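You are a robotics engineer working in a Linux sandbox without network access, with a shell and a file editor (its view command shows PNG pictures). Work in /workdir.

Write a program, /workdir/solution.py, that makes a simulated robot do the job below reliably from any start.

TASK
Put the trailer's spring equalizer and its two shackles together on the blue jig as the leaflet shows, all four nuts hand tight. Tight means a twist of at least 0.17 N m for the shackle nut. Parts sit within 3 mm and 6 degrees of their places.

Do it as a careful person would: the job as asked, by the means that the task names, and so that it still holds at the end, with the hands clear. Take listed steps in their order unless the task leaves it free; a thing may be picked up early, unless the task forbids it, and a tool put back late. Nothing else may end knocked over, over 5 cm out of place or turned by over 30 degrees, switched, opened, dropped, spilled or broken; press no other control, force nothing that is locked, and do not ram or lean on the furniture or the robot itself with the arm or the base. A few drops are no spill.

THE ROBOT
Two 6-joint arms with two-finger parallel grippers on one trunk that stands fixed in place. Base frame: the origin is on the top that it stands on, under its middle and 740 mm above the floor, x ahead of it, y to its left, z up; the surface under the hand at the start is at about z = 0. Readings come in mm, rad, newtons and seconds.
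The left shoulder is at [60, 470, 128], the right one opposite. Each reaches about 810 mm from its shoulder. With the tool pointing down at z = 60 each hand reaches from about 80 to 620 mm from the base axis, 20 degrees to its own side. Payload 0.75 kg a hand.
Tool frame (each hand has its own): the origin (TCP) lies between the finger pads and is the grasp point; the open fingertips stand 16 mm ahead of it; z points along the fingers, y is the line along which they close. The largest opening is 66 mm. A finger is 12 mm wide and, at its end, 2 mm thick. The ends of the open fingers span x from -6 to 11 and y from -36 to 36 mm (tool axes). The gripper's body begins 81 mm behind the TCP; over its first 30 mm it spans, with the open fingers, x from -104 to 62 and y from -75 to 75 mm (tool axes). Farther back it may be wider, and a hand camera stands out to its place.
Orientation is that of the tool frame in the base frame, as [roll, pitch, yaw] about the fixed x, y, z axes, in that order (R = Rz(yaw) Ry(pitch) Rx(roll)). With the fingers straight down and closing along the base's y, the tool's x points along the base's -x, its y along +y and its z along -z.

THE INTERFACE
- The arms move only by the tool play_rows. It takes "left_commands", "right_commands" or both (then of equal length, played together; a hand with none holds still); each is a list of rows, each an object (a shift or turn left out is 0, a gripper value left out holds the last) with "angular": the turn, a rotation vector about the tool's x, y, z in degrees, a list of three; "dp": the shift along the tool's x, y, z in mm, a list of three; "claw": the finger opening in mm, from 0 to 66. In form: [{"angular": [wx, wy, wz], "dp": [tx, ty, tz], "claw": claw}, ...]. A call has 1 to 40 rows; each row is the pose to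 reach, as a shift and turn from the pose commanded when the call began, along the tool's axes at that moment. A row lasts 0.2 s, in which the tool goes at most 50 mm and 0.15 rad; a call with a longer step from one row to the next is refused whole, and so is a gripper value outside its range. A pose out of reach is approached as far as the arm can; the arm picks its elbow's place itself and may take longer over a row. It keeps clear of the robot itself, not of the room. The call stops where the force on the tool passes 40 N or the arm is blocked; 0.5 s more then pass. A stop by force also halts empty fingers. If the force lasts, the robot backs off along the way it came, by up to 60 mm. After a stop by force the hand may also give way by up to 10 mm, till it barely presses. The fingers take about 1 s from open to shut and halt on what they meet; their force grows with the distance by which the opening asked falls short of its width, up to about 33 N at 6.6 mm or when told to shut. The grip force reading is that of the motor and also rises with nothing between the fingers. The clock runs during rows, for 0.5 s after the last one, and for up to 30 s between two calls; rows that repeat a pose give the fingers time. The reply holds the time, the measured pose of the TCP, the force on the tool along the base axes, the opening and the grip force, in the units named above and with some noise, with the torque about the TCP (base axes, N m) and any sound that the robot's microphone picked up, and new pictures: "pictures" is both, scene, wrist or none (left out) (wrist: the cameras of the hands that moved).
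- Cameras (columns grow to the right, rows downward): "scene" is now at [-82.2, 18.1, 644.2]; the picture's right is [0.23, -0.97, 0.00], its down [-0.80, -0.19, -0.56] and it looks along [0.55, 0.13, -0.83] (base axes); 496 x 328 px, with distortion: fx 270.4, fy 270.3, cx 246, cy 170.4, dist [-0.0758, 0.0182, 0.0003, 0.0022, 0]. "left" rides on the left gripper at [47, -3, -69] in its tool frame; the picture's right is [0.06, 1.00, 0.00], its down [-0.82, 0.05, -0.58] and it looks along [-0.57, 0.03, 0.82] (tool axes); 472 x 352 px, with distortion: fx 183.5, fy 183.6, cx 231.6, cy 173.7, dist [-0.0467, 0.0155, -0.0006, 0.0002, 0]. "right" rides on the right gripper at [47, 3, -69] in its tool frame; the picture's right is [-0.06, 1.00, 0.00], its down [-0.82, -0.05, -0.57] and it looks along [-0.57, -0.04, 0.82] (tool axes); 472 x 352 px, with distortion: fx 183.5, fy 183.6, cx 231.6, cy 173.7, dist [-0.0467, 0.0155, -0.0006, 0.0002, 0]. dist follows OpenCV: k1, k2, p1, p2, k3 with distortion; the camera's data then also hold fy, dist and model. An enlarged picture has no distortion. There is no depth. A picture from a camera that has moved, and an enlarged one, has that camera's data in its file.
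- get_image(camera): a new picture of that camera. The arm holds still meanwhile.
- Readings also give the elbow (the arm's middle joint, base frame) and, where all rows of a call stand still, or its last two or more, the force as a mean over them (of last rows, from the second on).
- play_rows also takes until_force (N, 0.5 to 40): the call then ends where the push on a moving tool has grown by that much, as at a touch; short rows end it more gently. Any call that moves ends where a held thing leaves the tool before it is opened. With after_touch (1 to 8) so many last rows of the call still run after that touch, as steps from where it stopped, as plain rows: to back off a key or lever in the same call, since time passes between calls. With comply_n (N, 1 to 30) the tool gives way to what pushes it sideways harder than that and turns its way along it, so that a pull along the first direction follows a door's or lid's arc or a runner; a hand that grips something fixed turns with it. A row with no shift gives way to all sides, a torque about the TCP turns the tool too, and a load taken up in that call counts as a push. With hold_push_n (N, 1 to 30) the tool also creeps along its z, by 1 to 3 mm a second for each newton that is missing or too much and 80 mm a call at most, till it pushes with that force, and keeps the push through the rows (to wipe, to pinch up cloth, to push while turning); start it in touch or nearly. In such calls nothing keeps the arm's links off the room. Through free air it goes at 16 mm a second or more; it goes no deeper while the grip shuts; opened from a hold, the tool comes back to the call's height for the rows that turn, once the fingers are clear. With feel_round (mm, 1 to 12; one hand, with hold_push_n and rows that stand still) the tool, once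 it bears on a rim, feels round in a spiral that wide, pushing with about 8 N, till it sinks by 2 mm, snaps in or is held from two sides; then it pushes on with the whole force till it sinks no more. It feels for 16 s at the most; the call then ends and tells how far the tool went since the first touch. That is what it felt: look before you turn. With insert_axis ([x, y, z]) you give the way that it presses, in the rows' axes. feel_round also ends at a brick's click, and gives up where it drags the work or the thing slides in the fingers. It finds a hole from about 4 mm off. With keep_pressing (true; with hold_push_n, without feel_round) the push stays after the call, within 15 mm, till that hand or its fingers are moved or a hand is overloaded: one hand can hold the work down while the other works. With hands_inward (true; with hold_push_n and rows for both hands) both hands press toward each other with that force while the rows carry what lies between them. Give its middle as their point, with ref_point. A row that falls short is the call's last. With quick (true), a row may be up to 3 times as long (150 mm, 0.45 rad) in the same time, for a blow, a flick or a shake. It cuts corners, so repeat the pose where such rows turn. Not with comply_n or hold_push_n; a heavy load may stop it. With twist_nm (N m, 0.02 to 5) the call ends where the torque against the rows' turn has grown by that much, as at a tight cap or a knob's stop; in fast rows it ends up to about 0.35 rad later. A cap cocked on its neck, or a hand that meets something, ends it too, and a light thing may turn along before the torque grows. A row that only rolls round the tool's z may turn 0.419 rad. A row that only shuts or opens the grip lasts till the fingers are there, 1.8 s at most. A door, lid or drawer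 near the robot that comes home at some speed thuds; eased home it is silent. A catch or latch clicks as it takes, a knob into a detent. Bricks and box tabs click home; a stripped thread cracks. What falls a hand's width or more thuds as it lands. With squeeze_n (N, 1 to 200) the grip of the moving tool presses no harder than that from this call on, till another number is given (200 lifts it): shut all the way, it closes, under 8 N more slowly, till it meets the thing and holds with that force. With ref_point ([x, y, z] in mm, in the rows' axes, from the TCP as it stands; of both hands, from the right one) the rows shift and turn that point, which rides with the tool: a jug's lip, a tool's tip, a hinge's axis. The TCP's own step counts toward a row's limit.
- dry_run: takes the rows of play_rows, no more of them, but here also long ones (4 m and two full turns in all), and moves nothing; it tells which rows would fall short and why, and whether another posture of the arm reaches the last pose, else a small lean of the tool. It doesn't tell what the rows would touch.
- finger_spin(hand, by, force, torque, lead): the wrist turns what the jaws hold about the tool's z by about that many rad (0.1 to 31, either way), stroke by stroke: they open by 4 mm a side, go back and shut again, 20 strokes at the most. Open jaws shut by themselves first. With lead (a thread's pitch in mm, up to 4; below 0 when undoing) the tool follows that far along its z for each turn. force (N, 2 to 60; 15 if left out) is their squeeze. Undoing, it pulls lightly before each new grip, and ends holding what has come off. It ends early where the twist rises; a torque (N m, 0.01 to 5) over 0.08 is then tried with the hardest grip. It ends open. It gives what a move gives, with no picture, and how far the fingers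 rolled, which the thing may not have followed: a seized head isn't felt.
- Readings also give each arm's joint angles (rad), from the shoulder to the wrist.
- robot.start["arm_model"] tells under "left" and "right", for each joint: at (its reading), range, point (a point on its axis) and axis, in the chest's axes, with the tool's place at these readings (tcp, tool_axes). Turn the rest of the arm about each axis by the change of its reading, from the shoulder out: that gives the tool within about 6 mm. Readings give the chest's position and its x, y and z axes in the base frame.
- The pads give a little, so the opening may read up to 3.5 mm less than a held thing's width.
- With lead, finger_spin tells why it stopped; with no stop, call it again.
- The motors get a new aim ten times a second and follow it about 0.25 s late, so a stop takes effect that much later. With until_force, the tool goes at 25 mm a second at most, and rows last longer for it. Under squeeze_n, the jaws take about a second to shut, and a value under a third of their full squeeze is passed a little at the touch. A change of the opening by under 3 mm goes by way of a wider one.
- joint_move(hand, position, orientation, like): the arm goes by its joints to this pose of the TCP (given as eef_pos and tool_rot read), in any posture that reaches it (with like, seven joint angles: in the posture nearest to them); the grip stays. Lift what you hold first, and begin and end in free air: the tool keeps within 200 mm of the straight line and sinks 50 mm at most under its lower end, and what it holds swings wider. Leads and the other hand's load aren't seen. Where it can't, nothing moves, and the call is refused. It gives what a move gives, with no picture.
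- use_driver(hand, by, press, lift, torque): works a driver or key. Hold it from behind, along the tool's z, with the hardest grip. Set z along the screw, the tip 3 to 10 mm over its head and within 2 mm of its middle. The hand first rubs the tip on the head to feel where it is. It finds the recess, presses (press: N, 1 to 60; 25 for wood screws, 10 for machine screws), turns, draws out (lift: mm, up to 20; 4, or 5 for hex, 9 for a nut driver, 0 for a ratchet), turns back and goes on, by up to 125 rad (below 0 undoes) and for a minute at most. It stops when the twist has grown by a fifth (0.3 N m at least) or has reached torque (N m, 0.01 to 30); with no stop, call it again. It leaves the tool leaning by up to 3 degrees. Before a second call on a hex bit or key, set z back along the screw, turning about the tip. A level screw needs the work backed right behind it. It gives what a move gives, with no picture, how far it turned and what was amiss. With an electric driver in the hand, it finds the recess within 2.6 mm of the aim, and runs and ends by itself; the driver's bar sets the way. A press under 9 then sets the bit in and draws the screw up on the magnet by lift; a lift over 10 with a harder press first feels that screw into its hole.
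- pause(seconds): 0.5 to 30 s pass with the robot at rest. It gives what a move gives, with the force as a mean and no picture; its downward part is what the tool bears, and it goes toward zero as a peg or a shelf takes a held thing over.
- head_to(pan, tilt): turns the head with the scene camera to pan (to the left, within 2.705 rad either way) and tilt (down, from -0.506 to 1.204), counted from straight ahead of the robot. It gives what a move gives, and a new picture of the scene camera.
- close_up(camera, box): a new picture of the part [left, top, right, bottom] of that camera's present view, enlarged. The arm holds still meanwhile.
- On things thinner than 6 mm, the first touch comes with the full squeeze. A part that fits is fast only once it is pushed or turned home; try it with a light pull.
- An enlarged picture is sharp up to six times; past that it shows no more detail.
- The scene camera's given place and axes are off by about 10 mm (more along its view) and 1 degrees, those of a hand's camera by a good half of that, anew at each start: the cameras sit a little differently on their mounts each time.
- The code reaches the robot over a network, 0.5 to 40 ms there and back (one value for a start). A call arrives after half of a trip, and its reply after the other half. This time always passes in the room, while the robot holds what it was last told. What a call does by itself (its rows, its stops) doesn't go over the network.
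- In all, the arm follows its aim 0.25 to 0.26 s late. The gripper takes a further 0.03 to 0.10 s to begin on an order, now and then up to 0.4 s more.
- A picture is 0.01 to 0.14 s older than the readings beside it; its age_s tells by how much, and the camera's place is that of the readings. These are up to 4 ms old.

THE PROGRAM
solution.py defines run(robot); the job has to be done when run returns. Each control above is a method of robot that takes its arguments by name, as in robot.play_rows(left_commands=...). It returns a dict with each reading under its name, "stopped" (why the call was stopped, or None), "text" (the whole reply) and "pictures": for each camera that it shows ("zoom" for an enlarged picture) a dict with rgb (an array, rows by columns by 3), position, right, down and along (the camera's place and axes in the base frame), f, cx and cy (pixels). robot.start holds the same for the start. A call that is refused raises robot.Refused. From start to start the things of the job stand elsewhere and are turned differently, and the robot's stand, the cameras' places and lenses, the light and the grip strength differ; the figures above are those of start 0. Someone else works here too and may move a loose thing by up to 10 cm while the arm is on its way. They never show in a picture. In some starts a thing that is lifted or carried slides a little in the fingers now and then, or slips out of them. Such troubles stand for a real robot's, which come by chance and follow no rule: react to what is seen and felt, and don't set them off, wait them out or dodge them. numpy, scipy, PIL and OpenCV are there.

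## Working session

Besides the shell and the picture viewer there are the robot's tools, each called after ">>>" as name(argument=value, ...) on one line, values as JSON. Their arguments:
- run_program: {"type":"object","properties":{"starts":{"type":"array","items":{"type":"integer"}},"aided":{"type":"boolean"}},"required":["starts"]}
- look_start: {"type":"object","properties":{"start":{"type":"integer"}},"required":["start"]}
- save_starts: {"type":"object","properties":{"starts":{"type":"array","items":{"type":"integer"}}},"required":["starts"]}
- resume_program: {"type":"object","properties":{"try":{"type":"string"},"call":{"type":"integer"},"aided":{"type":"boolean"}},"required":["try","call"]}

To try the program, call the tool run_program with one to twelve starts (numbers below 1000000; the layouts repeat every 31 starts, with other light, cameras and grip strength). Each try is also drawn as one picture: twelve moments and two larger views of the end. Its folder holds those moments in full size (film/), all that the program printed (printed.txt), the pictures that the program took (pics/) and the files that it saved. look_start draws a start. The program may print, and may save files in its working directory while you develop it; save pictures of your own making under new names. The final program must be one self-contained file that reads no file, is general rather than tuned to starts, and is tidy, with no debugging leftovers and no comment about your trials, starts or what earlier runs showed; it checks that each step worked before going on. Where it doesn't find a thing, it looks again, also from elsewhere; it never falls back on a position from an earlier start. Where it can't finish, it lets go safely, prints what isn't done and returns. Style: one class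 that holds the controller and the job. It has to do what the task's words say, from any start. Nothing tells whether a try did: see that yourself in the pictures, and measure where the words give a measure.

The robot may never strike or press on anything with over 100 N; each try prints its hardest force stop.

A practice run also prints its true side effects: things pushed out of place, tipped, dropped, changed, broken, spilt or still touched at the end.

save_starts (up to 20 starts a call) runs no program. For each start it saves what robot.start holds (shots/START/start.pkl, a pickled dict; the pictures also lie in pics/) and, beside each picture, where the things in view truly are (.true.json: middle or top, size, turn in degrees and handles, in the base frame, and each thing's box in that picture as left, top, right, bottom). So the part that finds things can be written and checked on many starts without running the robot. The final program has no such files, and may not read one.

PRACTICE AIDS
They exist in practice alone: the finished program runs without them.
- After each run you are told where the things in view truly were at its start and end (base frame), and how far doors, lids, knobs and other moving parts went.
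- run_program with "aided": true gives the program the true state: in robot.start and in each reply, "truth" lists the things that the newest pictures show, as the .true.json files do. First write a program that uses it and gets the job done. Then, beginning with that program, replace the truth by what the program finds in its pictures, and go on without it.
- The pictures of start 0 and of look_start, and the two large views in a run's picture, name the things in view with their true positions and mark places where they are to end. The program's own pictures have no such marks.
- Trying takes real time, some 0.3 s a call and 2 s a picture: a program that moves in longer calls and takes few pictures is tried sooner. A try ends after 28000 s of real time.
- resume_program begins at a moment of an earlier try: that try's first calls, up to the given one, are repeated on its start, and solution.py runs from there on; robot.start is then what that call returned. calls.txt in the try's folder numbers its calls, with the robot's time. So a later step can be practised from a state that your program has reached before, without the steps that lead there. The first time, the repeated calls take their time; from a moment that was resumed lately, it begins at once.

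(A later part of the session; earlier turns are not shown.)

```bash
cd /workdir && cat src/e_arm.py src/f_plan.py src/g_control.py
```

```text
# ---------------------------------------------------------------- the arms

SHOULDERS = {"left": (60.0, 470.0, 128.2), "right": (60.0, -470.0, 128.2)}
JOINTS = [(2, (0, 0, 0)), (1, (0, 0, 0)), (1, (59.55, 0, 300)), (2, (0, 0, 300)), (1, (0, 0, 0)), (2, (0, 0, 199.8))]
LOWEST = np.array([-2.9, -1.6, 0.45, -2.0, 0.22, -2.95])
HIGHEST = np.array([2.9, 1.17, 2.85, 2.0, 2.1, 2.95])
RESERVE = np.array([0.04, 0.04, 0.17, 0.04, 0.04, 0.1])  # what the joints can do beyond the range that plans use
PARKED = np.array([0, -0.28, 1.7, 0, 1.72, 0])
ROW_TIME, ROW_TURN = 0.2, 0.4
SHOULDER_STIFFNESS = 265e3  # N mm per rad
PLAY = np.array([3, 20, 8, 3, 3, 3]) / 1000  # how far friction lets each joint trail its aim
USUAL_SAG = (0, 0.022, 0.007, 0, 0, 0)
LEARNING = np.array([0.3, 0.7, 0.2, 0.45, 0.3, 0.45])
HEAD_POSES = [(0, 1.1), (0.6, 1.0), (-0.6, 1.0)]
CALIBRATION_LOOKS = [(0, 15, 0, 230), (60, 30, 25, 230), (120, 15, -10, 260), (20, 40, -30, 210), (-60, 25, -25, 290),
                     (-120, 25, 10, 220), (-30, 35, 30, 230), (0, 20, 0, 300), (90, 25, 0, 220), (-90, 25, 0, 250)]
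MODEL_SPREAD = np.r_[0.02, 0.02, 0.02, 0.05, 0.05, 0.05, 20, 20, 1, 6, 6, 6, 0.015, 0.015, 0.015]


def tool_at(angles):
    """Tool frames, seen from the shoulder, for any array of joint angles."""
    frame = np.eye(4)
    for angle, (axis, offset) in zip(np.moveaxis(np.asarray(angles, float), -1, 0), JOINTS):
        a, b = (axis + 1) % 3, (axis + 2) % 3
        link = np.tile(pose(None, offset), angle.shape + (1, 1))
        link[..., a, a] = link[..., b, b] = np.cos(angle)
        link[..., b, a], link[..., a, b] = np.sin(angle), -np.sin(angle)
        frame = frame @ link
    return frame


def angles_for(frames):
    """Joint angles, elbow up, for tool frames seen from the shoulder; the elbow is straight if they are too far."""
    upper, lower, hand = (norm(JOINTS[k][1]) for k in (2, 3, 5))
    crook = angle_between(JOINTS[2][1], Z)
    x, y, z = np.moveaxis(frames[..., :3, 3] - hand * frames[..., :3, 2], -1, 0)
    span = np.sqrt(x * x + y * y + z * z)
    lift = np.arccos(np.clip((upper ** 2 + span ** 2 - lower ** 2) / (2 * upper * span), -1, 1))
    bend = np.arccos(np.clip((span ** 2 - upper ** 2 - lower ** 2) / (2 * upper * lower), -1, 1))
    angles = np.zeros(span.shape + (6,))
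    angles[..., :3] = np.stack([np.arctan2(y, x), np.arctan2(np.hypot(x, y), z) - lift - crook, bend + crook], -1)
    rest = np.swapaxes(tool_at(angles)[..., :3, :3], -1, -2) @ frames[..., :3, :3]
    angles[..., 3] = np.arctan2(rest[..., 1, 2], rest[..., 0, 2])
    angles[..., 4] = np.arccos(np.clip(rest[..., 2, 2], -1, 1))
    angles[..., 5] = np.arctan2(rest[..., 2, 1], -rest[..., 2, 0])
    return angles


def within_limits(angles, reserve=0.0):
    return ((angles > LOWEST - reserve) & (angles < HIGHEST + reserve)).all(-1)


def play_of(arm):
    """How far each joint trails its aim; friction grows with the load."""
    return PLAY + (arm.held.kind.droop if arm.held else 0) * np.array([0, 0.45, 0.15, 0, 0, 0])


def set_model(arm, model):
    """Take over an arm's joint offsets, the shift of its shoulder and that of its camera."""
    arm.model, arm.offsets = model, model[:6]
    arm.base, arm.mount = shifted(arm.given_base, model[6:9]), nudged(arm.given_mount, model[9:])


def tool_of(arm, angles=None):
    """Where the tool truly is, in the jig's frame, at these motor angles."""
    return arm.base @ tool_at((arm.angles if angles is None else angles) + arm.offsets)


def motors_for(arm, frames):
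    return angles_for(inv(arm.base) @ frames) - arm.offsets


def point_rates(arm, angles, points):
    """How points of the tool move with each joint: an array of points by axes by joints, in mm/rad."""
    moved = [apply(frame, points) for frame in tool_of(arm, angles + 1e-4 * np.r_[np.zeros((1, 6)), np.eye(6)])]
    return np.moveaxis(np.array(moved[1:]) - moved[0], 0, -1) / 1e-4


def add_sighting(arm, view, found, angles):
    """Improve an arm's model by a sight of the jig or, with no angles, of its own fingers."""
    doubt = inv(found.information + np.diag([1e-4] * 3 + [1.0] * 3)) + np.diag([0.3 ** 2] * 3 + [0.003 ** 2] * 3)
    arm.sightings.append((angles, inv(view.frame) @ found.frame, np.linalg.cholesky(inv(doubt)).T))

    def misses(model):
        set_model(arm, model)
        return np.concatenate([model / MODEL_SPREAD] + [
            weight @ gap(np.eye(4), (np.eye(4) if motors is None else tool_of(arm, motors)) @ arm.mount @ seen)
            for motors, seen, weight in arm.sightings])

    set_model(arm, least_squares(misses, arm.model, x_scale=MODEL_SPREAD, loss="soft_l1", f_scale=2, max_nfev=8).x)


# ---------------------------------------------------------------- room to move

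def clearance(obstacles, frames, balls):
    """For each frame, the room (up to 30 mm) between the obstacles and the balls that ride on it."""
    points = np.einsum("...ij,kj->...ki", frames[..., :3, :3], balls[:, :3]) + frames[..., None, :3, 3]
    radii = np.broadcast_to(balls[:, 3], points.shape[:-1])
    room = np.full(radii.shape, 30.0)
    for form, frame in obstacles:
        local = apply(inv(frame), points)
        near = np.nonzero(np.maximum(form.low - local, local - form.high).max(-1) - radii < room)
        if len(near[0]):
            room[near] = np.minimum(room[near], shape_distance(form, local[near]) - radii[near])
    return room.min(-1)


def carried(balls, frame):
    return np.c_[apply(frame, balls[:, :3]), balls[:, 3]]


def between(start, end, step=12.0):
    """Joint angles on the way from start to end, about step (mm) apart at the hand."""
    count = int(norm((end - start) * [550, 550, 400, 220, 220, 110]) / step) + 1
    return np.linspace(start, end, count + 1)[1:]


def raised(arm, tool, height, radius=None):
    """The posture for a tool frame at no less than a height, as near to the shoulder as reach demands or radius asks."""
    frame = inv(arm.base) @ tool
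    frame[2, 3] = max(frame[2, 3], height - arm.base[2, 3])
    outward = frame[:3, 3] * [1, 1, 0]
    pulls = np.arange(0, 200, 15) + (norm(outward) - radius if radius else 0)
    options = angles_for(np.array([shifted(frame, -pull * unit(outward)) for pull in pulls])) - arm.offsets
    return options[np.argmax(within_limits(options))]


def leaning(arm, frame, degrees):
    """The frame tipped about its origin, with its top towards an arm's shoulder."""
    across = np.cross(unit((frame[:3, 3] - arm.base[:3, 3]) * [1, 1, 0]), Z)
    return nudged(frame, np.r_[0, 0, 0, across * degrees * DEG])


def vantage(arm, point, height, twist=0, lean=0, aside=0):
    """The tool frame from which the hand's camera sees a point from a height over it (angles in degrees)."""
    facing = heading(point - arm.base[:3, 3]) + aside * DEG
    rotation = turn(Z * facing) @ turn(-Y * lean * DEG) @ turn(Z * twist * DEG) @ turn(Y * np.pi)
    along = rotation @ unit([-0.15, 0, 1])
    return pose(rotation, point + along * height / along[2] - rotation @ arm.mount[:3, 3])


def route(arm, start, end, balls, obstacles):
    """Corners of a short way between two postures that keeps clear of the obstacles, and its least room."""
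    ends = tool_of(arm, np.array([start, end]))
    at_ends = clearance(obstacles, ends, balls)
    best = None
    for height, radius in [(0, None)] + [(h, r) for h in (90, 130, 170, 210, 260, 320) for r in (None, 400, 300)]:
        corners = [start, raised(arm, ends[0], height), raised(arm, ends[1], height), end]
        if radius:
            corners.insert(2, raised(arm, tool_of(arm, (corners[1] + corners[2]) / 2), height, radius))
        frames = tool_of(arm, np.concatenate([between(a, b) for a, b in zip(corners, corners[1:])]))
        from_ends = norm(frames[:, None, :2, 3] - ends[:, :2, 3], axis=2)
        needed = np.minimum((at_ends - 3 + 0.25 * from_ends).min(1), 24)
        spare = (clearance(obstacles, frames, balls) - needed).min()
        if best is None or spare > best[1]:
            best = corners[1:], spare
        if spare >= 0:
            break
    return best


# ---------------------------------------------------------------- the controller and the job

class Assembler:
    def __init__(self, robot):
        self.robot = robot
        self.base = self.head = self.leaflet = np.eye(4)
        self.seats, self.parts, self.empty_places, self.letdowns = seats(), [], [], Counter()
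        self.jig_found = self.surveyed = self.upset = False
        self.lenses = dict(robot.start["pictures"])
        self.arms = [Record(name=name, shoulder=pose(None, place), sag=np.array(USUAL_SAG), held=None, sightings=[],
                            way=None, mishaps=0, calibrated=False, in_step=False, parked=False, shut=False)
                     for name, place in SHOULDERS.items()]
        self.take_readings(robot.start)
        for arm in self.arms:
            arm.aim, arm.given_base = arm.angles.copy(), arm.shoulder
            arm.given_mount = inv(arm.shoulder @ tool_at(arm.angles)) @ camera_frame(self.lenses[arm.name])
            set_model(arm, np.zeros(15))

    # ------------------------------------------------------------ moving

    def take_readings(self, reply):
        for arm in self.arms:
            rotation = Rotation.from_euler("xyz", reply[arm.name + "_tool_rot"]).as_matrix()
            arm.angles = angles_for(inv(arm.shoulder) @ pose(rotation, reply[arm.name + "_eef_pos"]))
            arm.width = reply[arm.name + "_width"]
            arm.force, arm.torque = (np.array(reply[f"{arm.name}_ft_{key}"]) for key in ("force", "torque"))
        return reply

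    def play(self, arm, aims, claw=None, **options):
        """Send the motors through these aims, one a row. True if a twist that was asked for ended it."""
        for first in range(0, len(aims), 40):
            steps = inv(tool_at(arm.aim)) @ tool_at(aims[first:first + 40])
            rows = [{"dp": step[:3, 3].tolist(), "angular": (turn_vector(step) / DEG).tolist()} for step in steps]
            if claw is not None:
                rows[0]["claw"], arm.shut = float(min(claw, WIDE_OPEN)), claw == 0
            reply = self.take_readings(self.robot.play_rows(**{arm.name + "_commands": rows}, **options))
            stopped = reply["stopped"] or ("out of reach" if "out of reach" in reply["text"] else None)
            if stopped:
                arm.aim, arm.in_step = arm.angles.copy(), False
                if "torque grew" in stopped:
                    return True
                raise RuntimeError(f"the {arm.name} arm did not get there ({stopped})")
            arm.aim = np.array(aims[first:first + 40][-1])
        return False

    def get_in_step(self, arm):
        """Rows count from the last command, which is unknown at first and after a stop: set it anew."""
        if not arm.in_step:
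            aim = arm.angles - arm.sag
            frame = arm.shoulder @ tool_at(aim)
            self.take_readings(self.robot.joint_move(
                hand=arm.name, position=frame[:3, 3].tolist(),
                orientation=Rotation.from_matrix(frame[:3, :3]).as_euler("xyz").tolist()))
            arm.aim, arm.in_step = aim, True

    def glide(self, arm, corners, speed=100.0, claw=None, free=True):
        """Move through postures at about speed (mm/s), each motor leading by its play. Free moves teach the sag."""
        aims, here, ways = [], arm.angles, np.zeros(6)
        for corner in corners:
            waist, shoulder, elbow, forearm, wrist, roll = corner - here
            swing = np.hypot(abs(waist) + abs(forearm) + abs(roll), abs(shoulder + elbow) + abs(wrist))
            count = max(len(between(here, corner, speed * ROW_TIME / 1.4)), int(1.4 * swing / ROW_TURN) + 1)
            ways = np.where(abs(corner - here) > 0.0015, np.sign(corner - here), ways)
            shares = np.arange(1, count + 1) / count
            shares -= 0.4 * np.sin(2 * np.pi * shares) / (2 * np.pi)
            aims += list(here + np.outer(shares, corner - here) - arm.sag + ways * play_of(arm))
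            here = corner
        self.play(arm, aims + [aims[-1], here - arm.sag], claw, quick=True)
        moved = abs(np.r_[ways[0], max(ways[1], -0.4), ways[2:]])
        arm.sag = np.clip(arm.sag + free * LEARNING * moved * (arm.angles - here), -0.06, 0.08)

    def settle(self, arm, goal, points, hover, tolerance=0.8, tries=5):
        """Work the joints through their friction till points of the tool hover over their places in the goal frame.

        They hover so that lowering the shoulder, which disturbs no other joint, brings them home.
        Returns the sideways miss that is left.
        """
        target = motors_for(arm, goal)
        rates = point_rates(arm, target, points)
        rise = rates[:, 2].mean(0)
        sideways = (rates[:, :2] - rates[:, :2, 1:2] * rise / rise[1]).reshape(-1, 6)
        wrist = np.r_[sideways[:, 3:], 12 * np.eye(3)]
        for attempt in range(tries + 1):
            off = arm.angles - target
            miss = norm((sideways @ off).reshape(-1, 2), axis=1).max()
            if attempt == tries or (miss < tolerance and rise @ off > 0 and abs(np.delete(off, 1)).max() < 0.02):
                return miss
            wanted = np.where(abs(off) > [0.003, np.inf, 0.008, 0, 0, 0], 0, off)
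            wanted[3:] = np.linalg.lstsq(wrist, np.r_[-sideways[:, :3] @ wanted[:3], 0, 0, 0], rcond=None)[0]
            if rise @ wanted < hover / 2:
                wanted[1] += (hover + 3 - rise @ wanted) / rise[1]
            self.glide(arm, [target + wanted], 40)

    def lower(self, arm, depth, push=5.0, enough=0.8):
        """Lower the tool by the shoulder alone till it is nearly that much deeper or presses with about push (N)."""
        floor = tool_of(arm)[2, 3] - depth
        lever = -point_rates(arm, arm.angles, [PINCH])[0, 2, 1]
        strain = push * lever / SHOULDER_STIFFNESS
        for extra in (0, 0.4, 1.0):
            left = (tool_of(arm)[2, 3] - floor) / lever
            if left * lever < enough:
                break
            end = arm.aim.copy()
            lead = play_of(arm)[1] + min(left + extra * strain, max(left, strain))
            end[1] = max(end[1], arm.angles[1] - arm.sag[1] + lead)
            self.play(arm, np.linspace(arm.aim, end, 2 + int((end - arm.aim)[1] * lever / 5))[1:])

    def straight(self, arm, goal, speed=60.0, claw=None, free=True):
        """Move the tool to a frame along a straight line."""
        start = tool_of(arm)
        step = gap(start, goal)
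        count = int(norm(step[:3]) / (speed * ROW_TIME)) + 1
        frames = np.array([nudged(start, step * share) for share in np.arange(1, count + 1) / count])
        self.glide(arm, np.clip(motors_for(arm, frames), LOWEST - RESERVE, HIGHEST + RESERVE), 400, claw, free)

    def grip(self, arm, claw, **options):
        """Open or shut the fingers while the arm relaxes where it is."""
        self.play(arm, [arm.angles - arm.sag], claw, **options)
        if claw == 0 or abs(arm.width - claw) > 2:
            self.play(arm, [arm.aim], claw)

    def obstacles(self, without=None):
        fixed = [(form, np.eye(4)) for form in (GROUND, JIG, PEGS, RESTS)] + [(LEAFLET, self.leaflet), (ROBOT, self.base)]
        return fixed + [(part.kind.shape, part.frame) for part in self.parts if part is not without]

    @staticmethod
    def moving_balls(arm, width):
        balls = hand_balls(round(width))
        return np.r_[balls, carried(arm.held.kind.balls, arm.in_hand)] if arm.held else balls

    def travel(self, arm, end, claw=None):
        """Go to a posture round whatever stands in the way, with the other arm parked."""
        for other in self.arms:
            if other is not arm:
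                self.park(other)
        corners, _ = route(arm, arm.angles, end, self.moving_balls(arm, max(arm.width, claw or 0)),
                           self.obstacles(arm.held))
        arm.parked = False
        self.glide(arm, corners, arm.held.kind.speed if arm.held else 340, claw)
        self.get_in_step(arm)

    def park(self, arm):
        if not arm.parked:
            self.travel(arm, PARKED)
            arm.parked = True

    def withdraw(self):
        """Swing the arms, which start above the work, out of the head camera's sight."""
        for arm in self.arms:
            self.glide(arm, [np.r_[arm.angles[0], PARKED[1:5], arm.angles[5]], PARKED], 260, WIDE_OPEN, free=False)
            self.get_in_step(arm)
            arm.parked = True
```

```bash
cd /workdir && cat src/i_handle.py
```

```text
    # ------------------------------------------------------------ choosing grips

    def effort(self, arm, part, tools, lift, opening):
        """How awkward it is to come down from lift (mm) to each of some tool frames; endless if impossible."""
        low, high = motors_for(arm, tools), motors_for(arm, pose(None, Z * lift) @ tools)
        possible = within_limits(low) & within_limits(high) & (tools[:, 2, 2] < -0.55)
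        costs = np.full(len(tools), np.inf)
        if possible.any():
            room = clearance(self.obstacles(part), tools[possible], hand_balls(round(opening))) + 4 * (arm.held is part)
            costs[possible] = np.where(room > 2, 12 / np.maximum(room, 2), np.inf)
        roll, stretch = abs(low[:, 5]), np.interp(high[:, 2], [0.45, 0.68, 0.9], [8, 0.9, 0])
        return (costs + stretch + 3 * np.maximum(0, 0.5 - low[:, 4])
                + 0.15 * roll + 3 * np.maximum(0, roll - 2.4) + 40 * tools[:, 2, 1] ** 2)

    def landing(self, arm, part, seat, grip_frame, width):
        """The easiest frame in which a part that is held like this comes to a seat, and the effort."""
        drop, spins = part.kind.drop * seat.final, part.kind is NUT and seat.final
        most_lean = 3.5 if seat.final and part.kind.shape.high[2] > 10 else 8
        for lean in np.arange(0, most_lean, 1.5) if spins or arm.held is part else [0]:
            goals = leaning(arm, seat.frame, lean) @ part.kind.symmetries
            costs = self.effort(arm, part, pose(None, Z * drop) @ goals @ grip_frame, seat.entry - drop + 12, width + 10)
            if np.isfinite(costs).any():
                break
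        wound_up = 3 * motors_for(arm, goals @ grip_frame)[:, 5] * spins
        return goals[np.argmin(costs + wound_up)], costs.min() + lean

    def takings(self, part, frame, ways=None):
        """For each hand and grip that can take the part from a frame: the easiest of the part's likenesses."""
        starts, options = frame @ part.kind.symmetries, []
        for arm, grip in product(self.arms, ways or part.kind.grips):
            for opening, risk in ((grip.opening, 0), (grip.width + 8, 3)):
                costs = self.effort(arm, part, starts @ grip.frame, 45, opening)
                if np.isfinite(costs).any():
                    cost = costs.min() + grip.cost + risk + self.letdowns[arm.name, id(grip)] ** 2 / 2
                    options.append(Record(part=part, arm=arm, grip=grip, opening=opening,
                                          start=starts[costs.argmin()], cost=cost))
                    break
        return sorted(options, key=lambda option: option.cost)

    def plan(self, takings, seat):
        """The easiest way to bring a part to a seat with one of these takings; its seat is None if there is none."""
        best = Record(cost=np.inf, seat=None)
        for taking in takings:
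            if taking.cost < best.cost and (taking.grip.final or not seat.final):
                cost = taking.cost + self.landing(taking.arm, taking.part, seat, taking.grip.frame, taking.grip.width)[1]
                if cost < best.cost:
                    best = Record(**{**vars(taking), "cost": cost, "seat": seat})
        return best

    def free_spots(self, part, seat):
        """Frames in which a part can stand level and free, those on its way to the seat and near both arms first."""
        sort = part.kind
        yaws = np.arange(0, 360 if sort is EQUALIZER else 180 if len(sort.feet) > 1 else 1, 30)
        frames = np.array([pose(turn(Z * yaw * DEG), (x, y, 0)) for yaw in yaws
                           for x in range(-330, 100, 20) for y in range(-400, 401, 25)])
        soles = (sort.feet[:, None] + 20 * np.c_[circle(8), np.zeros(8)]).reshape(-1, 3)
        levels = level(np.einsum("nij,kj->nki", frames[:, :3, :3], soles) + frames[:, None, :3, 3])
        frames[:, 2, 3] = levels[:, 0] - sort.shape.low[2]
        frames = frames[(np.ptp(levels, axis=1) == 0) & (levels[:, 0] <= BOARD_TOP)]
        room, spots = clearance(self.obstacles(part)[1:], frames, sort.balls), frames[:, :3, 3]
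        reach = np.max([norm(spots - arm.base[:3, 3], axis=1) for arm in self.arms], axis=0)
        detour = norm(spots - part.frame[:3, 3], axis=1) + norm(spots - seat.frame[:3, 3], axis=1)
        cramped = np.maximum(0, 190 - norm(spots - self.base[:3, 3], axis=1))
        ranks = np.where(room > 14, 0.3 * detour + np.maximum(reach, 540) - 6 * room + cramped, np.inf)
        while np.isfinite(ranks).any():
            frame = frames[ranks.argmin()]
            yield frame
            ranks[(norm(spots - frame[:3, 3], axis=1) < 55) & (frames[:, :3, 0] @ frame[:3, 0] > 0.99)] = np.inf

    def plan_stopover(self, takings, seat):
        """The easiest way to stand a part upright where a hand can take it on to the seat."""
        part, best = takings[0].part, Record(cost=np.inf, seat=None)
        helps_anyway = abs(part.frame[2, 2]) < 0.99 or takings[0].arm.held is part
        for count, frame in enumerate(self.free_spots(part, seat)):
            plan = self.plan(takings, Record(frame=frame, entry=10, final=False))
            if plan.cost < best.cost:
                plan.cost += min(self.plan(self.takings(part, frame), seat).cost, 40 if helps_anyway else np.inf)
                best = min(best, plan, key=lambda option: option.cost)
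            if best.cost < count + 2:
                break
        return best

    def choose(self, seats, takings):
        """The next move, given the takings of each part: straight to the hardest of the seats, else to a stopover."""
        takings = sorted(filter(None, takings), key=lambda options: options[0].cost)
        direct = [min([self.plan(options, seat) for options in takings or [[]]], key=lambda plan: plan.cost) for seat in seats]
        easy = [plan for plan in direct if plan.cost < 9]
        if easy:
            return max(easy, key=lambda plan: plan.cost)
        best = min(direct, key=lambda plan: plan.cost)
        for options in takings:
            stopover = self.plan_stopover(options, best.seat or seats[0])
            if stopover.cost < best.cost:
                return stopover
        return best

    # ------------------------------------------------------------ taking

    def screens(self, part):
        """The parts that may hide some of this one."""
        return [(other.kind.shape, other.frame, 0.5) for other in self.parts
                if other is not part and norm(other.frame[:3, 3] - part.frame[:3, 3]) < 170]

    def measure(self, view, part, spread, leeway, reach=2.0, guesses=(np.eye(4),)):
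        """Fit a part that is not in a hand to a view, near where it is believed to be (spread in the jig's axes)."""
        anchor = pose(None, part.frame[:3, 3])
        local = seen_from(Record(**{**vars(view), "screens": view.screens + self.screens(part)}), anchor)
        found = search([local], [(part.kind.shape, pose(part.frame))], guesses, spread, leeway, reach)
        found.frame = anchor @ found.frame @ pose(part.frame)
        return found

    def measure_held(self, arm):
        """See how the part sits in the fingers, where it may have slid, swung or rolled. False if that doesn't show."""
        part = arm.held
        if abs(arm.width - part.width) > 4:
            raise RuntimeError(f"a {part.kind.name} slipped out of the fingers")
        part.frame = tool_of(arm) @ arm.in_hand
        view = self.look(arm, apply(part.frame, box_corners(part.kind.shape)), 8)
        view.screens += self.screens(part)
        pinch = pose(None, PINCH)
        views, members = [seen_from(view, view.tool @ pinch)], [(part.kind.shape, inv(pinch) @ arm.in_hand)]
        found = search(views, members, [pose(turn(Y * swing)) for swing in (0, -0.15, 0.15, -0.3, 0.3)],
                       (3, 0.5, 3, 0.04, 0.12, 0.03), 6, 2, enough=0.65)
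        if found.score < 0.52:
            rolls = np.linspace(-1, 1, 11) if part.kind is LINK else [0]
            guesses = [pose(turn(Y * swing) @ turn(arm.in_hand[:3, 2] * roll), Z * slid)
                       for swing in np.linspace(-0.8, 0.8, 9) for roll in rolls for slid in (0, 6)]
            other = search(views, members, guesses, (3, 0.5, 3, 0.1, 0.12, 0.1), 6, 3, enough=0.7)
            found = other if other.score > 0.57 and other.count > 60 else found
        if found.score > 0.45:
            arm.in_hand = pinch @ found.frame @ inv(pinch) @ arm.in_hand
        part.frame = view.tool @ arm.in_hand
        return found.score > 0.45

    def clear_above(self, arm, tool, width):
        """The posture for a tool frame, raised till the hand has room there."""
        heights = tool[2, 3] + np.arange(0, 120, 10)
        postures = np.array([raised(arm, tool, height) for height in heights])
        room = clearance(self.obstacles(arm.held), tool_of(arm, postures), self.moving_balls(arm, width))
        return postures[np.argmax(np.minimum(room, 14))]

    def locate(self, arm, part):
        """See with a hand's camera just where a part is; at a step of the ground, also how high and how it leans."""
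        form = part.kind.shape
        view = self.look(arm, apply(part.frame, box_corners(form)), 12)
        found = self.measure(view, part, (8, 8, 4, 0.02, 0.02, 0.1), 12, 3)
        if slope(form, part.frame).any() or found.score < 0.55:
            guesses = [pose(turn(Z * yaw), Z * z) for yaw in (0, -0.3, 0.3) for z in (0, -9, 9)]
            loose = self.measure(view, part, (8, 8, 4, 0.15, 0.15, 0.2), 12, 3, guesses)
            up = loose.frame[:3, 2] * np.sign(loose.frame[2, 2])
            if angle_between(up, Z) * form.radius < 3:
                loose.frame = pose(align(up, Z) @ loose.frame[:3, :3], loose.frame[:3, 3])
            found = loose if loose.score > found.score + 0.03 else found
        if found.score < 0.45 or found.count < 30:
            self.empty_places.append(part.frame[:3, 3])
            raise RuntimeError(f"a {part.kind.name} is not where it was")
        part.frame = found.frame

    def take_hold(self, plan):
        arm, part, way = plan.arm, plan.part, plan.grip
        part.frame, arm.way = plan.start, way
        tool = part.frame @ way.frame
        above = top_of(part) - apply(tool, PINCH)[2] + 12
        aside = tool @ pose(None, -15 * X)
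        back = (apply(tool, PINCH)[2] + above + 20 - apply(aside, PINCH)[2]) / tool[2, 2]
        self.travel(arm, self.clear_above(arm, aside @ pose(None, back * Z), WIDE_OPEN), WIDE_OPEN)
        self.locate(arm, part)
        tool = part.frame @ way.frame
        self.glide(arm, [raised(arm, tool, tool[2, 3] + above + extra) for extra in (18, 0)], 130, plan.opening)
        snug = plan.opening - way.width < 15
        self.settle(arm, shifted(tool, Z * (above - 6)), [PINCH], 5, 0.8 if snug else 3.0)
        self.straight(arm, shifted(tool, Z * 3.5))
        self.settle(arm, tool, [PINCH], 2, 1.0, 0 if snug else 3)
        self.lower(arm, tool_of(arm)[2, 3] - tool[2, 3], 3)
        self.grip(arm, 0)
        if abs(arm.width - way.width + 1) > 3:
            raise RuntimeError(f"the fingers missed a {part.kind.name}")
        arm.held, arm.in_hand, part.width = part, inv(way.frame), arm.width
        arm.taken_at, arm.mishaps = tool, 0
        arm.sag[1] += part.kind.droop

    def tip_up(self, arm):
        """Roll the held link up over the edge on which it lies, as far as there is room. True if it then stands."""
        link, frames = arm.held, [arm.held.frame]
        step = turn(turn_vector(align(link.frame[:3, 2], Z)) / 16)
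        for _ in range(16):
            foot, _ = sunk(LINK.shape, frames[-1])
            frame = pose(step, foot) @ shifted(frames[-1], -foot)
            frame = shifted(frame, Z * sunk(LINK.shape, frame)[1])
            tool = frame @ inv(arm.in_hand)
            if not within_limits(motors_for(arm, tool)) or clearance(self.obstacles(link), tool, hand_balls(26)) < 2:
                break
            frames.append(frame)
        self.glide(arm, motors_for(arm, np.array(frames) @ inv(arm.in_hand)), 250, free=False)
        heads = level(apply(frames[-1], ball_grid((-42, -24, 24, 42), (-9, 9), [0], 0)[:, :3]))
        return self.measure_held(arm) and link.frame[2, 2] > np.cos(12 * DEG) and np.ptp(heads) == 0

    def fetch(self, plan):
        """Take a part and bring it to the plan's seat. A lying link is stood up first: lifted flat, it would roll."""
        arm, part = plan.arm, plan.part
        self.take_hold(plan)
        awkward = part.kind is LINK and part.frame[2, 2] < 0.5
        if awkward and self.tip_up(arm):
            return self.release(arm, pose(align(part.frame[:3, 2], Z) @ part.frame[:3, :3], part.frame[:3, 3]))
        self.glide(arm, [raised(arm, tool_of(arm), tool_of(arm)[2, 3] + 40)], 70)
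        if not self.measure_held(arm) and awkward:
            return self.lay_back(arm)
        return self.deliver(arm, plan.seat)

    def plan_tow(self, part):
        """A taking by one end, with a shift along the ground after which the equalizer can be gripped properly."""
        best = Record(cost=np.inf, shift=None)
        takings, obstacles = self.takings(part, part.frame, TOWING_GRIPS), self.obstacles(part)
        for length, direction in product((45, 90, 135), np.c_[circle(16), np.zeros(16)]):
            moves = np.array([pose(None, 8 * Z + direction * gone) for gone in np.arange(15, length + 1, 15)])
            room = clearance(obstacles[1:], moves @ part.frame, part.kind.balls).min()
            after = self.takings(part, moves[-1] @ part.frame) if room > 0 else []
            for taking in takings if after else ():
                cost = taking.cost + 2 * after[0].cost + length / 60 + 10 / (room + 2)
                tools = moves @ taking.start @ taking.grip.frame
                if cost < best.cost and np.isfinite(self.effort(taking.arm, part, tools, 30, taking.opening)).all():
                    best = Record(**{**vars(taking), "cost": cost, "shift": length * direction})
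        return best

    def tow(self, part):
        """Draw the equalizer out of a corner where the hand has no room over its middle."""
        plan = self.plan_tow(part)
        if plan.shift is None:
            raise RuntimeError("the equalizer cannot be gripped")
        self.take_hold(plan)
        arm, tool = plan.arm, tool_of(plan.arm)
        for shift in (8 * Z, 8 * Z + plan.shift, plan.shift):
            self.straight(arm, shifted(tool, shift), 40, free=False)
        self.release(arm, shifted(part.frame, plan.shift))
        self.surveyed = False

    # ------------------------------------------------------------ putting

    def approach(self, arm, goal, tolerance, hover=6.0):
        """Bring the held part over a frame, so that the shoulder alone can lower it there."""
        tool, feet = goal @ inv(arm.in_hand), apply(arm.in_hand, arm.held.kind.feet)
        target = motors_for(arm, tool)
        if not within_limits(target, RESERVE) or norm(gap(tool_of(arm), tool)[3:]) > 12 * DEG:
            raise RuntimeError(f"a {arm.held.kind.name} has shifted in the fingers")
        lift = np.eye(6)[1] / point_rates(arm, target, feet)[:, 2, 1].mean()
        height = self.heights_over(arm, goal).min()
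        if height > 15:
            self.glide(arm, [target + lift * (hover + 14), target + lift * (hover + 1)], 70)
        else:
            self.glide(arm, [arm.angles + lift * max(0, hover + 4 - height), target + lift * hover], 40)
        return self.settle(arm, tool, feet, hover, tolerance)

    @staticmethod
    def heights_over(arm, goal):
        """How far each foot of the held part is over its place in a frame."""
        feet = arm.held.kind.feet
        return (apply(tool_of(arm) @ arm.in_hand, feet) - apply(goal, feet))[:, 2]

    def slip_over(self, arm, rim, tolerance, offsets):
        """Lower the held part past a rim that it meets in this frame; while it lands on top, try the next offset."""
        weight = 500 * arm.held.kind.droop
        for offset in offsets:
            self.approach(arm, shifted(rim, np.r_[offset, 0]), tolerance)
            self.lower(arm, self.heights_over(arm, rim).mean() + 7, 5 + weight, enough=3)
            self.measure_held(arm)
            if self.heights_over(arm, rim).max() < -2.5:
                return True
        return False

    def release(self, arm, frame):
        """Let go of the held part, which is then in this frame, and lift the fingers over everything near."""
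        part = arm.held
        arm.sag[1] -= part.kind.droop / 2
        self.grip(arm, arm.width + (9 if part.kind is EQUALIZER else 12))
        arm.sag[1] -= part.kind.droop / 2
        arm.held, part.frame = None, frame
        top = max(top_of(other) for other in self.parts if norm(other.frame[:3, 3] - frame[:3, 3]) < 170)
        self.straight(arm, shifted(tool_of(arm), Z * max(top + 18 - apply(tool_of(arm), PINCH)[2], 10)), free=False)

    def sight_seat(self, arm, goal, entry):
        """Carry the held part over its seat and see where that is: the motion by which the goal is to be corrected."""
        part = arm.held
        tool = shifted(goal, Z * (entry + 28)) @ inv(arm.in_hand)
        self.travel(arm, self.clear_above(arm, shifted(tool, -25 * unit(tool[:3, 0] * [1, 1, 0])), arm.width))
        self.measure_held(arm)
        feet = apply(goal, part.kind.feet)
        view = self.look(arm, np.r_[feet, feet + Z * entry], 40)
        view.screens += [(p.kind.shape, p.frame, 1.0) for p in self.parts if p.seat or p is part]
        found = search([view], [(JIG, np.eye(4))], [np.eye(4)], (3, 3, 3, 0.005, 0.005, 0.005), 4, 2)
        correction = found.frame if found.score > 0.45 else np.eye(4)
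        for link in [p for p in self.parts if p.kind is LINK and p.seat and abs(p.frame[1, 3] - goal[1, 3]) < 10]:
            view = self.look(arm, feet + Z * entry, 22)
            found = self.measure(view, link, (2, 2, 0.7, 0.004, 0.004, 0.03), 3, 1.5)
            if found.score > 0.4:
                link.frame = found.frame
            elif found.count > 60 and arm.mishaps:
                link.seat = None
                raise RuntimeError("a link is not in its rings")
            correction = link.frame @ inv(link.seat.frame)
        return correction

    def put_down(self, arm, stopover):
        goal, _ = self.landing(arm, arm.held, stopover, inv(arm.in_hand), arm.width)
        self.travel(arm, self.clear_above(arm, shifted(goal, Z * 30) @ inv(arm.in_hand), arm.width))
        self.measure_held(arm)
        self.approach(arm, goal, 3.0, 4.0)
        self.lower(arm, self.heights_over(arm, goal).mean() + 3, 3, 2)
        self.release(arm, goal)

    def lay_back(self, arm):
        """Lay the held part down where it was taken, just as it hangs in the fingers."""
        frame = arm.taken_at @ arm.in_hand
        rise = Z * max(0, sunk(arm.held.kind.shape, frame)[1])
        self.letdowns[arm.name, id(arm.way)] += 1
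        self.travel(arm, self.clear_above(arm, shifted(arm.taken_at, rise + 30 * Z), arm.width))
        self.straight(arm, shifted(arm.taken_at, rise), 40, free=False)
        self.release(arm, shifted(frame, rise))
        self.surveyed = False

    def put_on(self, arm, seat):
        part = arm.held
        aimed, _ = self.landing(arm, part, seat, inv(arm.in_hand), arm.width)
        correction = self.sight_seat(arm, aimed, seat.entry)
        goal, seat.seen = correction @ aimed, correction @ seat.frame
        offsets = np.r_[np.zeros((2, 2)), 1.5 * circle(4), 2.5 * circle(4, np.pi / 4)]
        if not self.slip_over(arm, shifted(goal, Z * seat.entry), 2.0 if part.kind is EQUALIZER else 0.8, offsets):
            raise RuntimeError(f"a {part.kind.name} does not go on")
        self.bring_home(arm, seat, goal)

    def bring_home(self, arm, seat, goal):
        """Take a part that has gone on down to its seat, let go of it and look at it."""
        part, slides = arm.held, arm.held.kind is not NUT
        if part.kind is NUT:
            self.tighten(arm, seat.seen)
        if part.kind is EQUALIZER and self.heights_over(arm, goal).max() > 41:
            self.straight(arm, shifted(goal, Z * 54) @ inv(arm.in_hand), 30)
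            slides = self.slip_over(arm, shifted(goal, Z * 44), 0.7, np.zeros((4, 2)))
        if slides:
            self.straight(arm, shifted(goal, Z * part.kind.drop) @ inv(arm.in_hand), 40, free=False)
        self.release(arm, part.frame if part.kind is NUT else seat.seen)
        tool = tool_of(arm)
        self.glide(arm, [raised(arm, shifted(tool, -20 * unit(tool[:3, 0] * [1, 1, 0])), 0)], claw=WIDE_OPEN)
        self.check_seat(arm, part, seat)

    def check_seat(self, arm, part, seat):
        """Count a part as done if it is seen to sit on its seat. False if it is nowhere over that seat."""
        corners = apply(seat.seen, box_corners(part.kind.shape))
        view = self.look(arm, np.r_[corners, corners + Z * seat.entry / 3])
        guesses = [pose(None, Z * (seat.seen[2, 3] + rise - part.frame[2, 3])) for rise in np.arange(0, seat.entry + 1, 5)]
        found = self.measure(view, part, (2, 2, 2, 0.03, 0.03, 0.05), 3, guesses=guesses)
        if found.score < 0.45:
            return False
        part.frame = found.frame
        aside, rise, angle = misfit(part, seat.seen)
        if aside < 3.5 and abs(rise) < 2.5 and angle < 4 * DEG and (part.tight or part.kind is not NUT):
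            part.seat = seat
        return True
```

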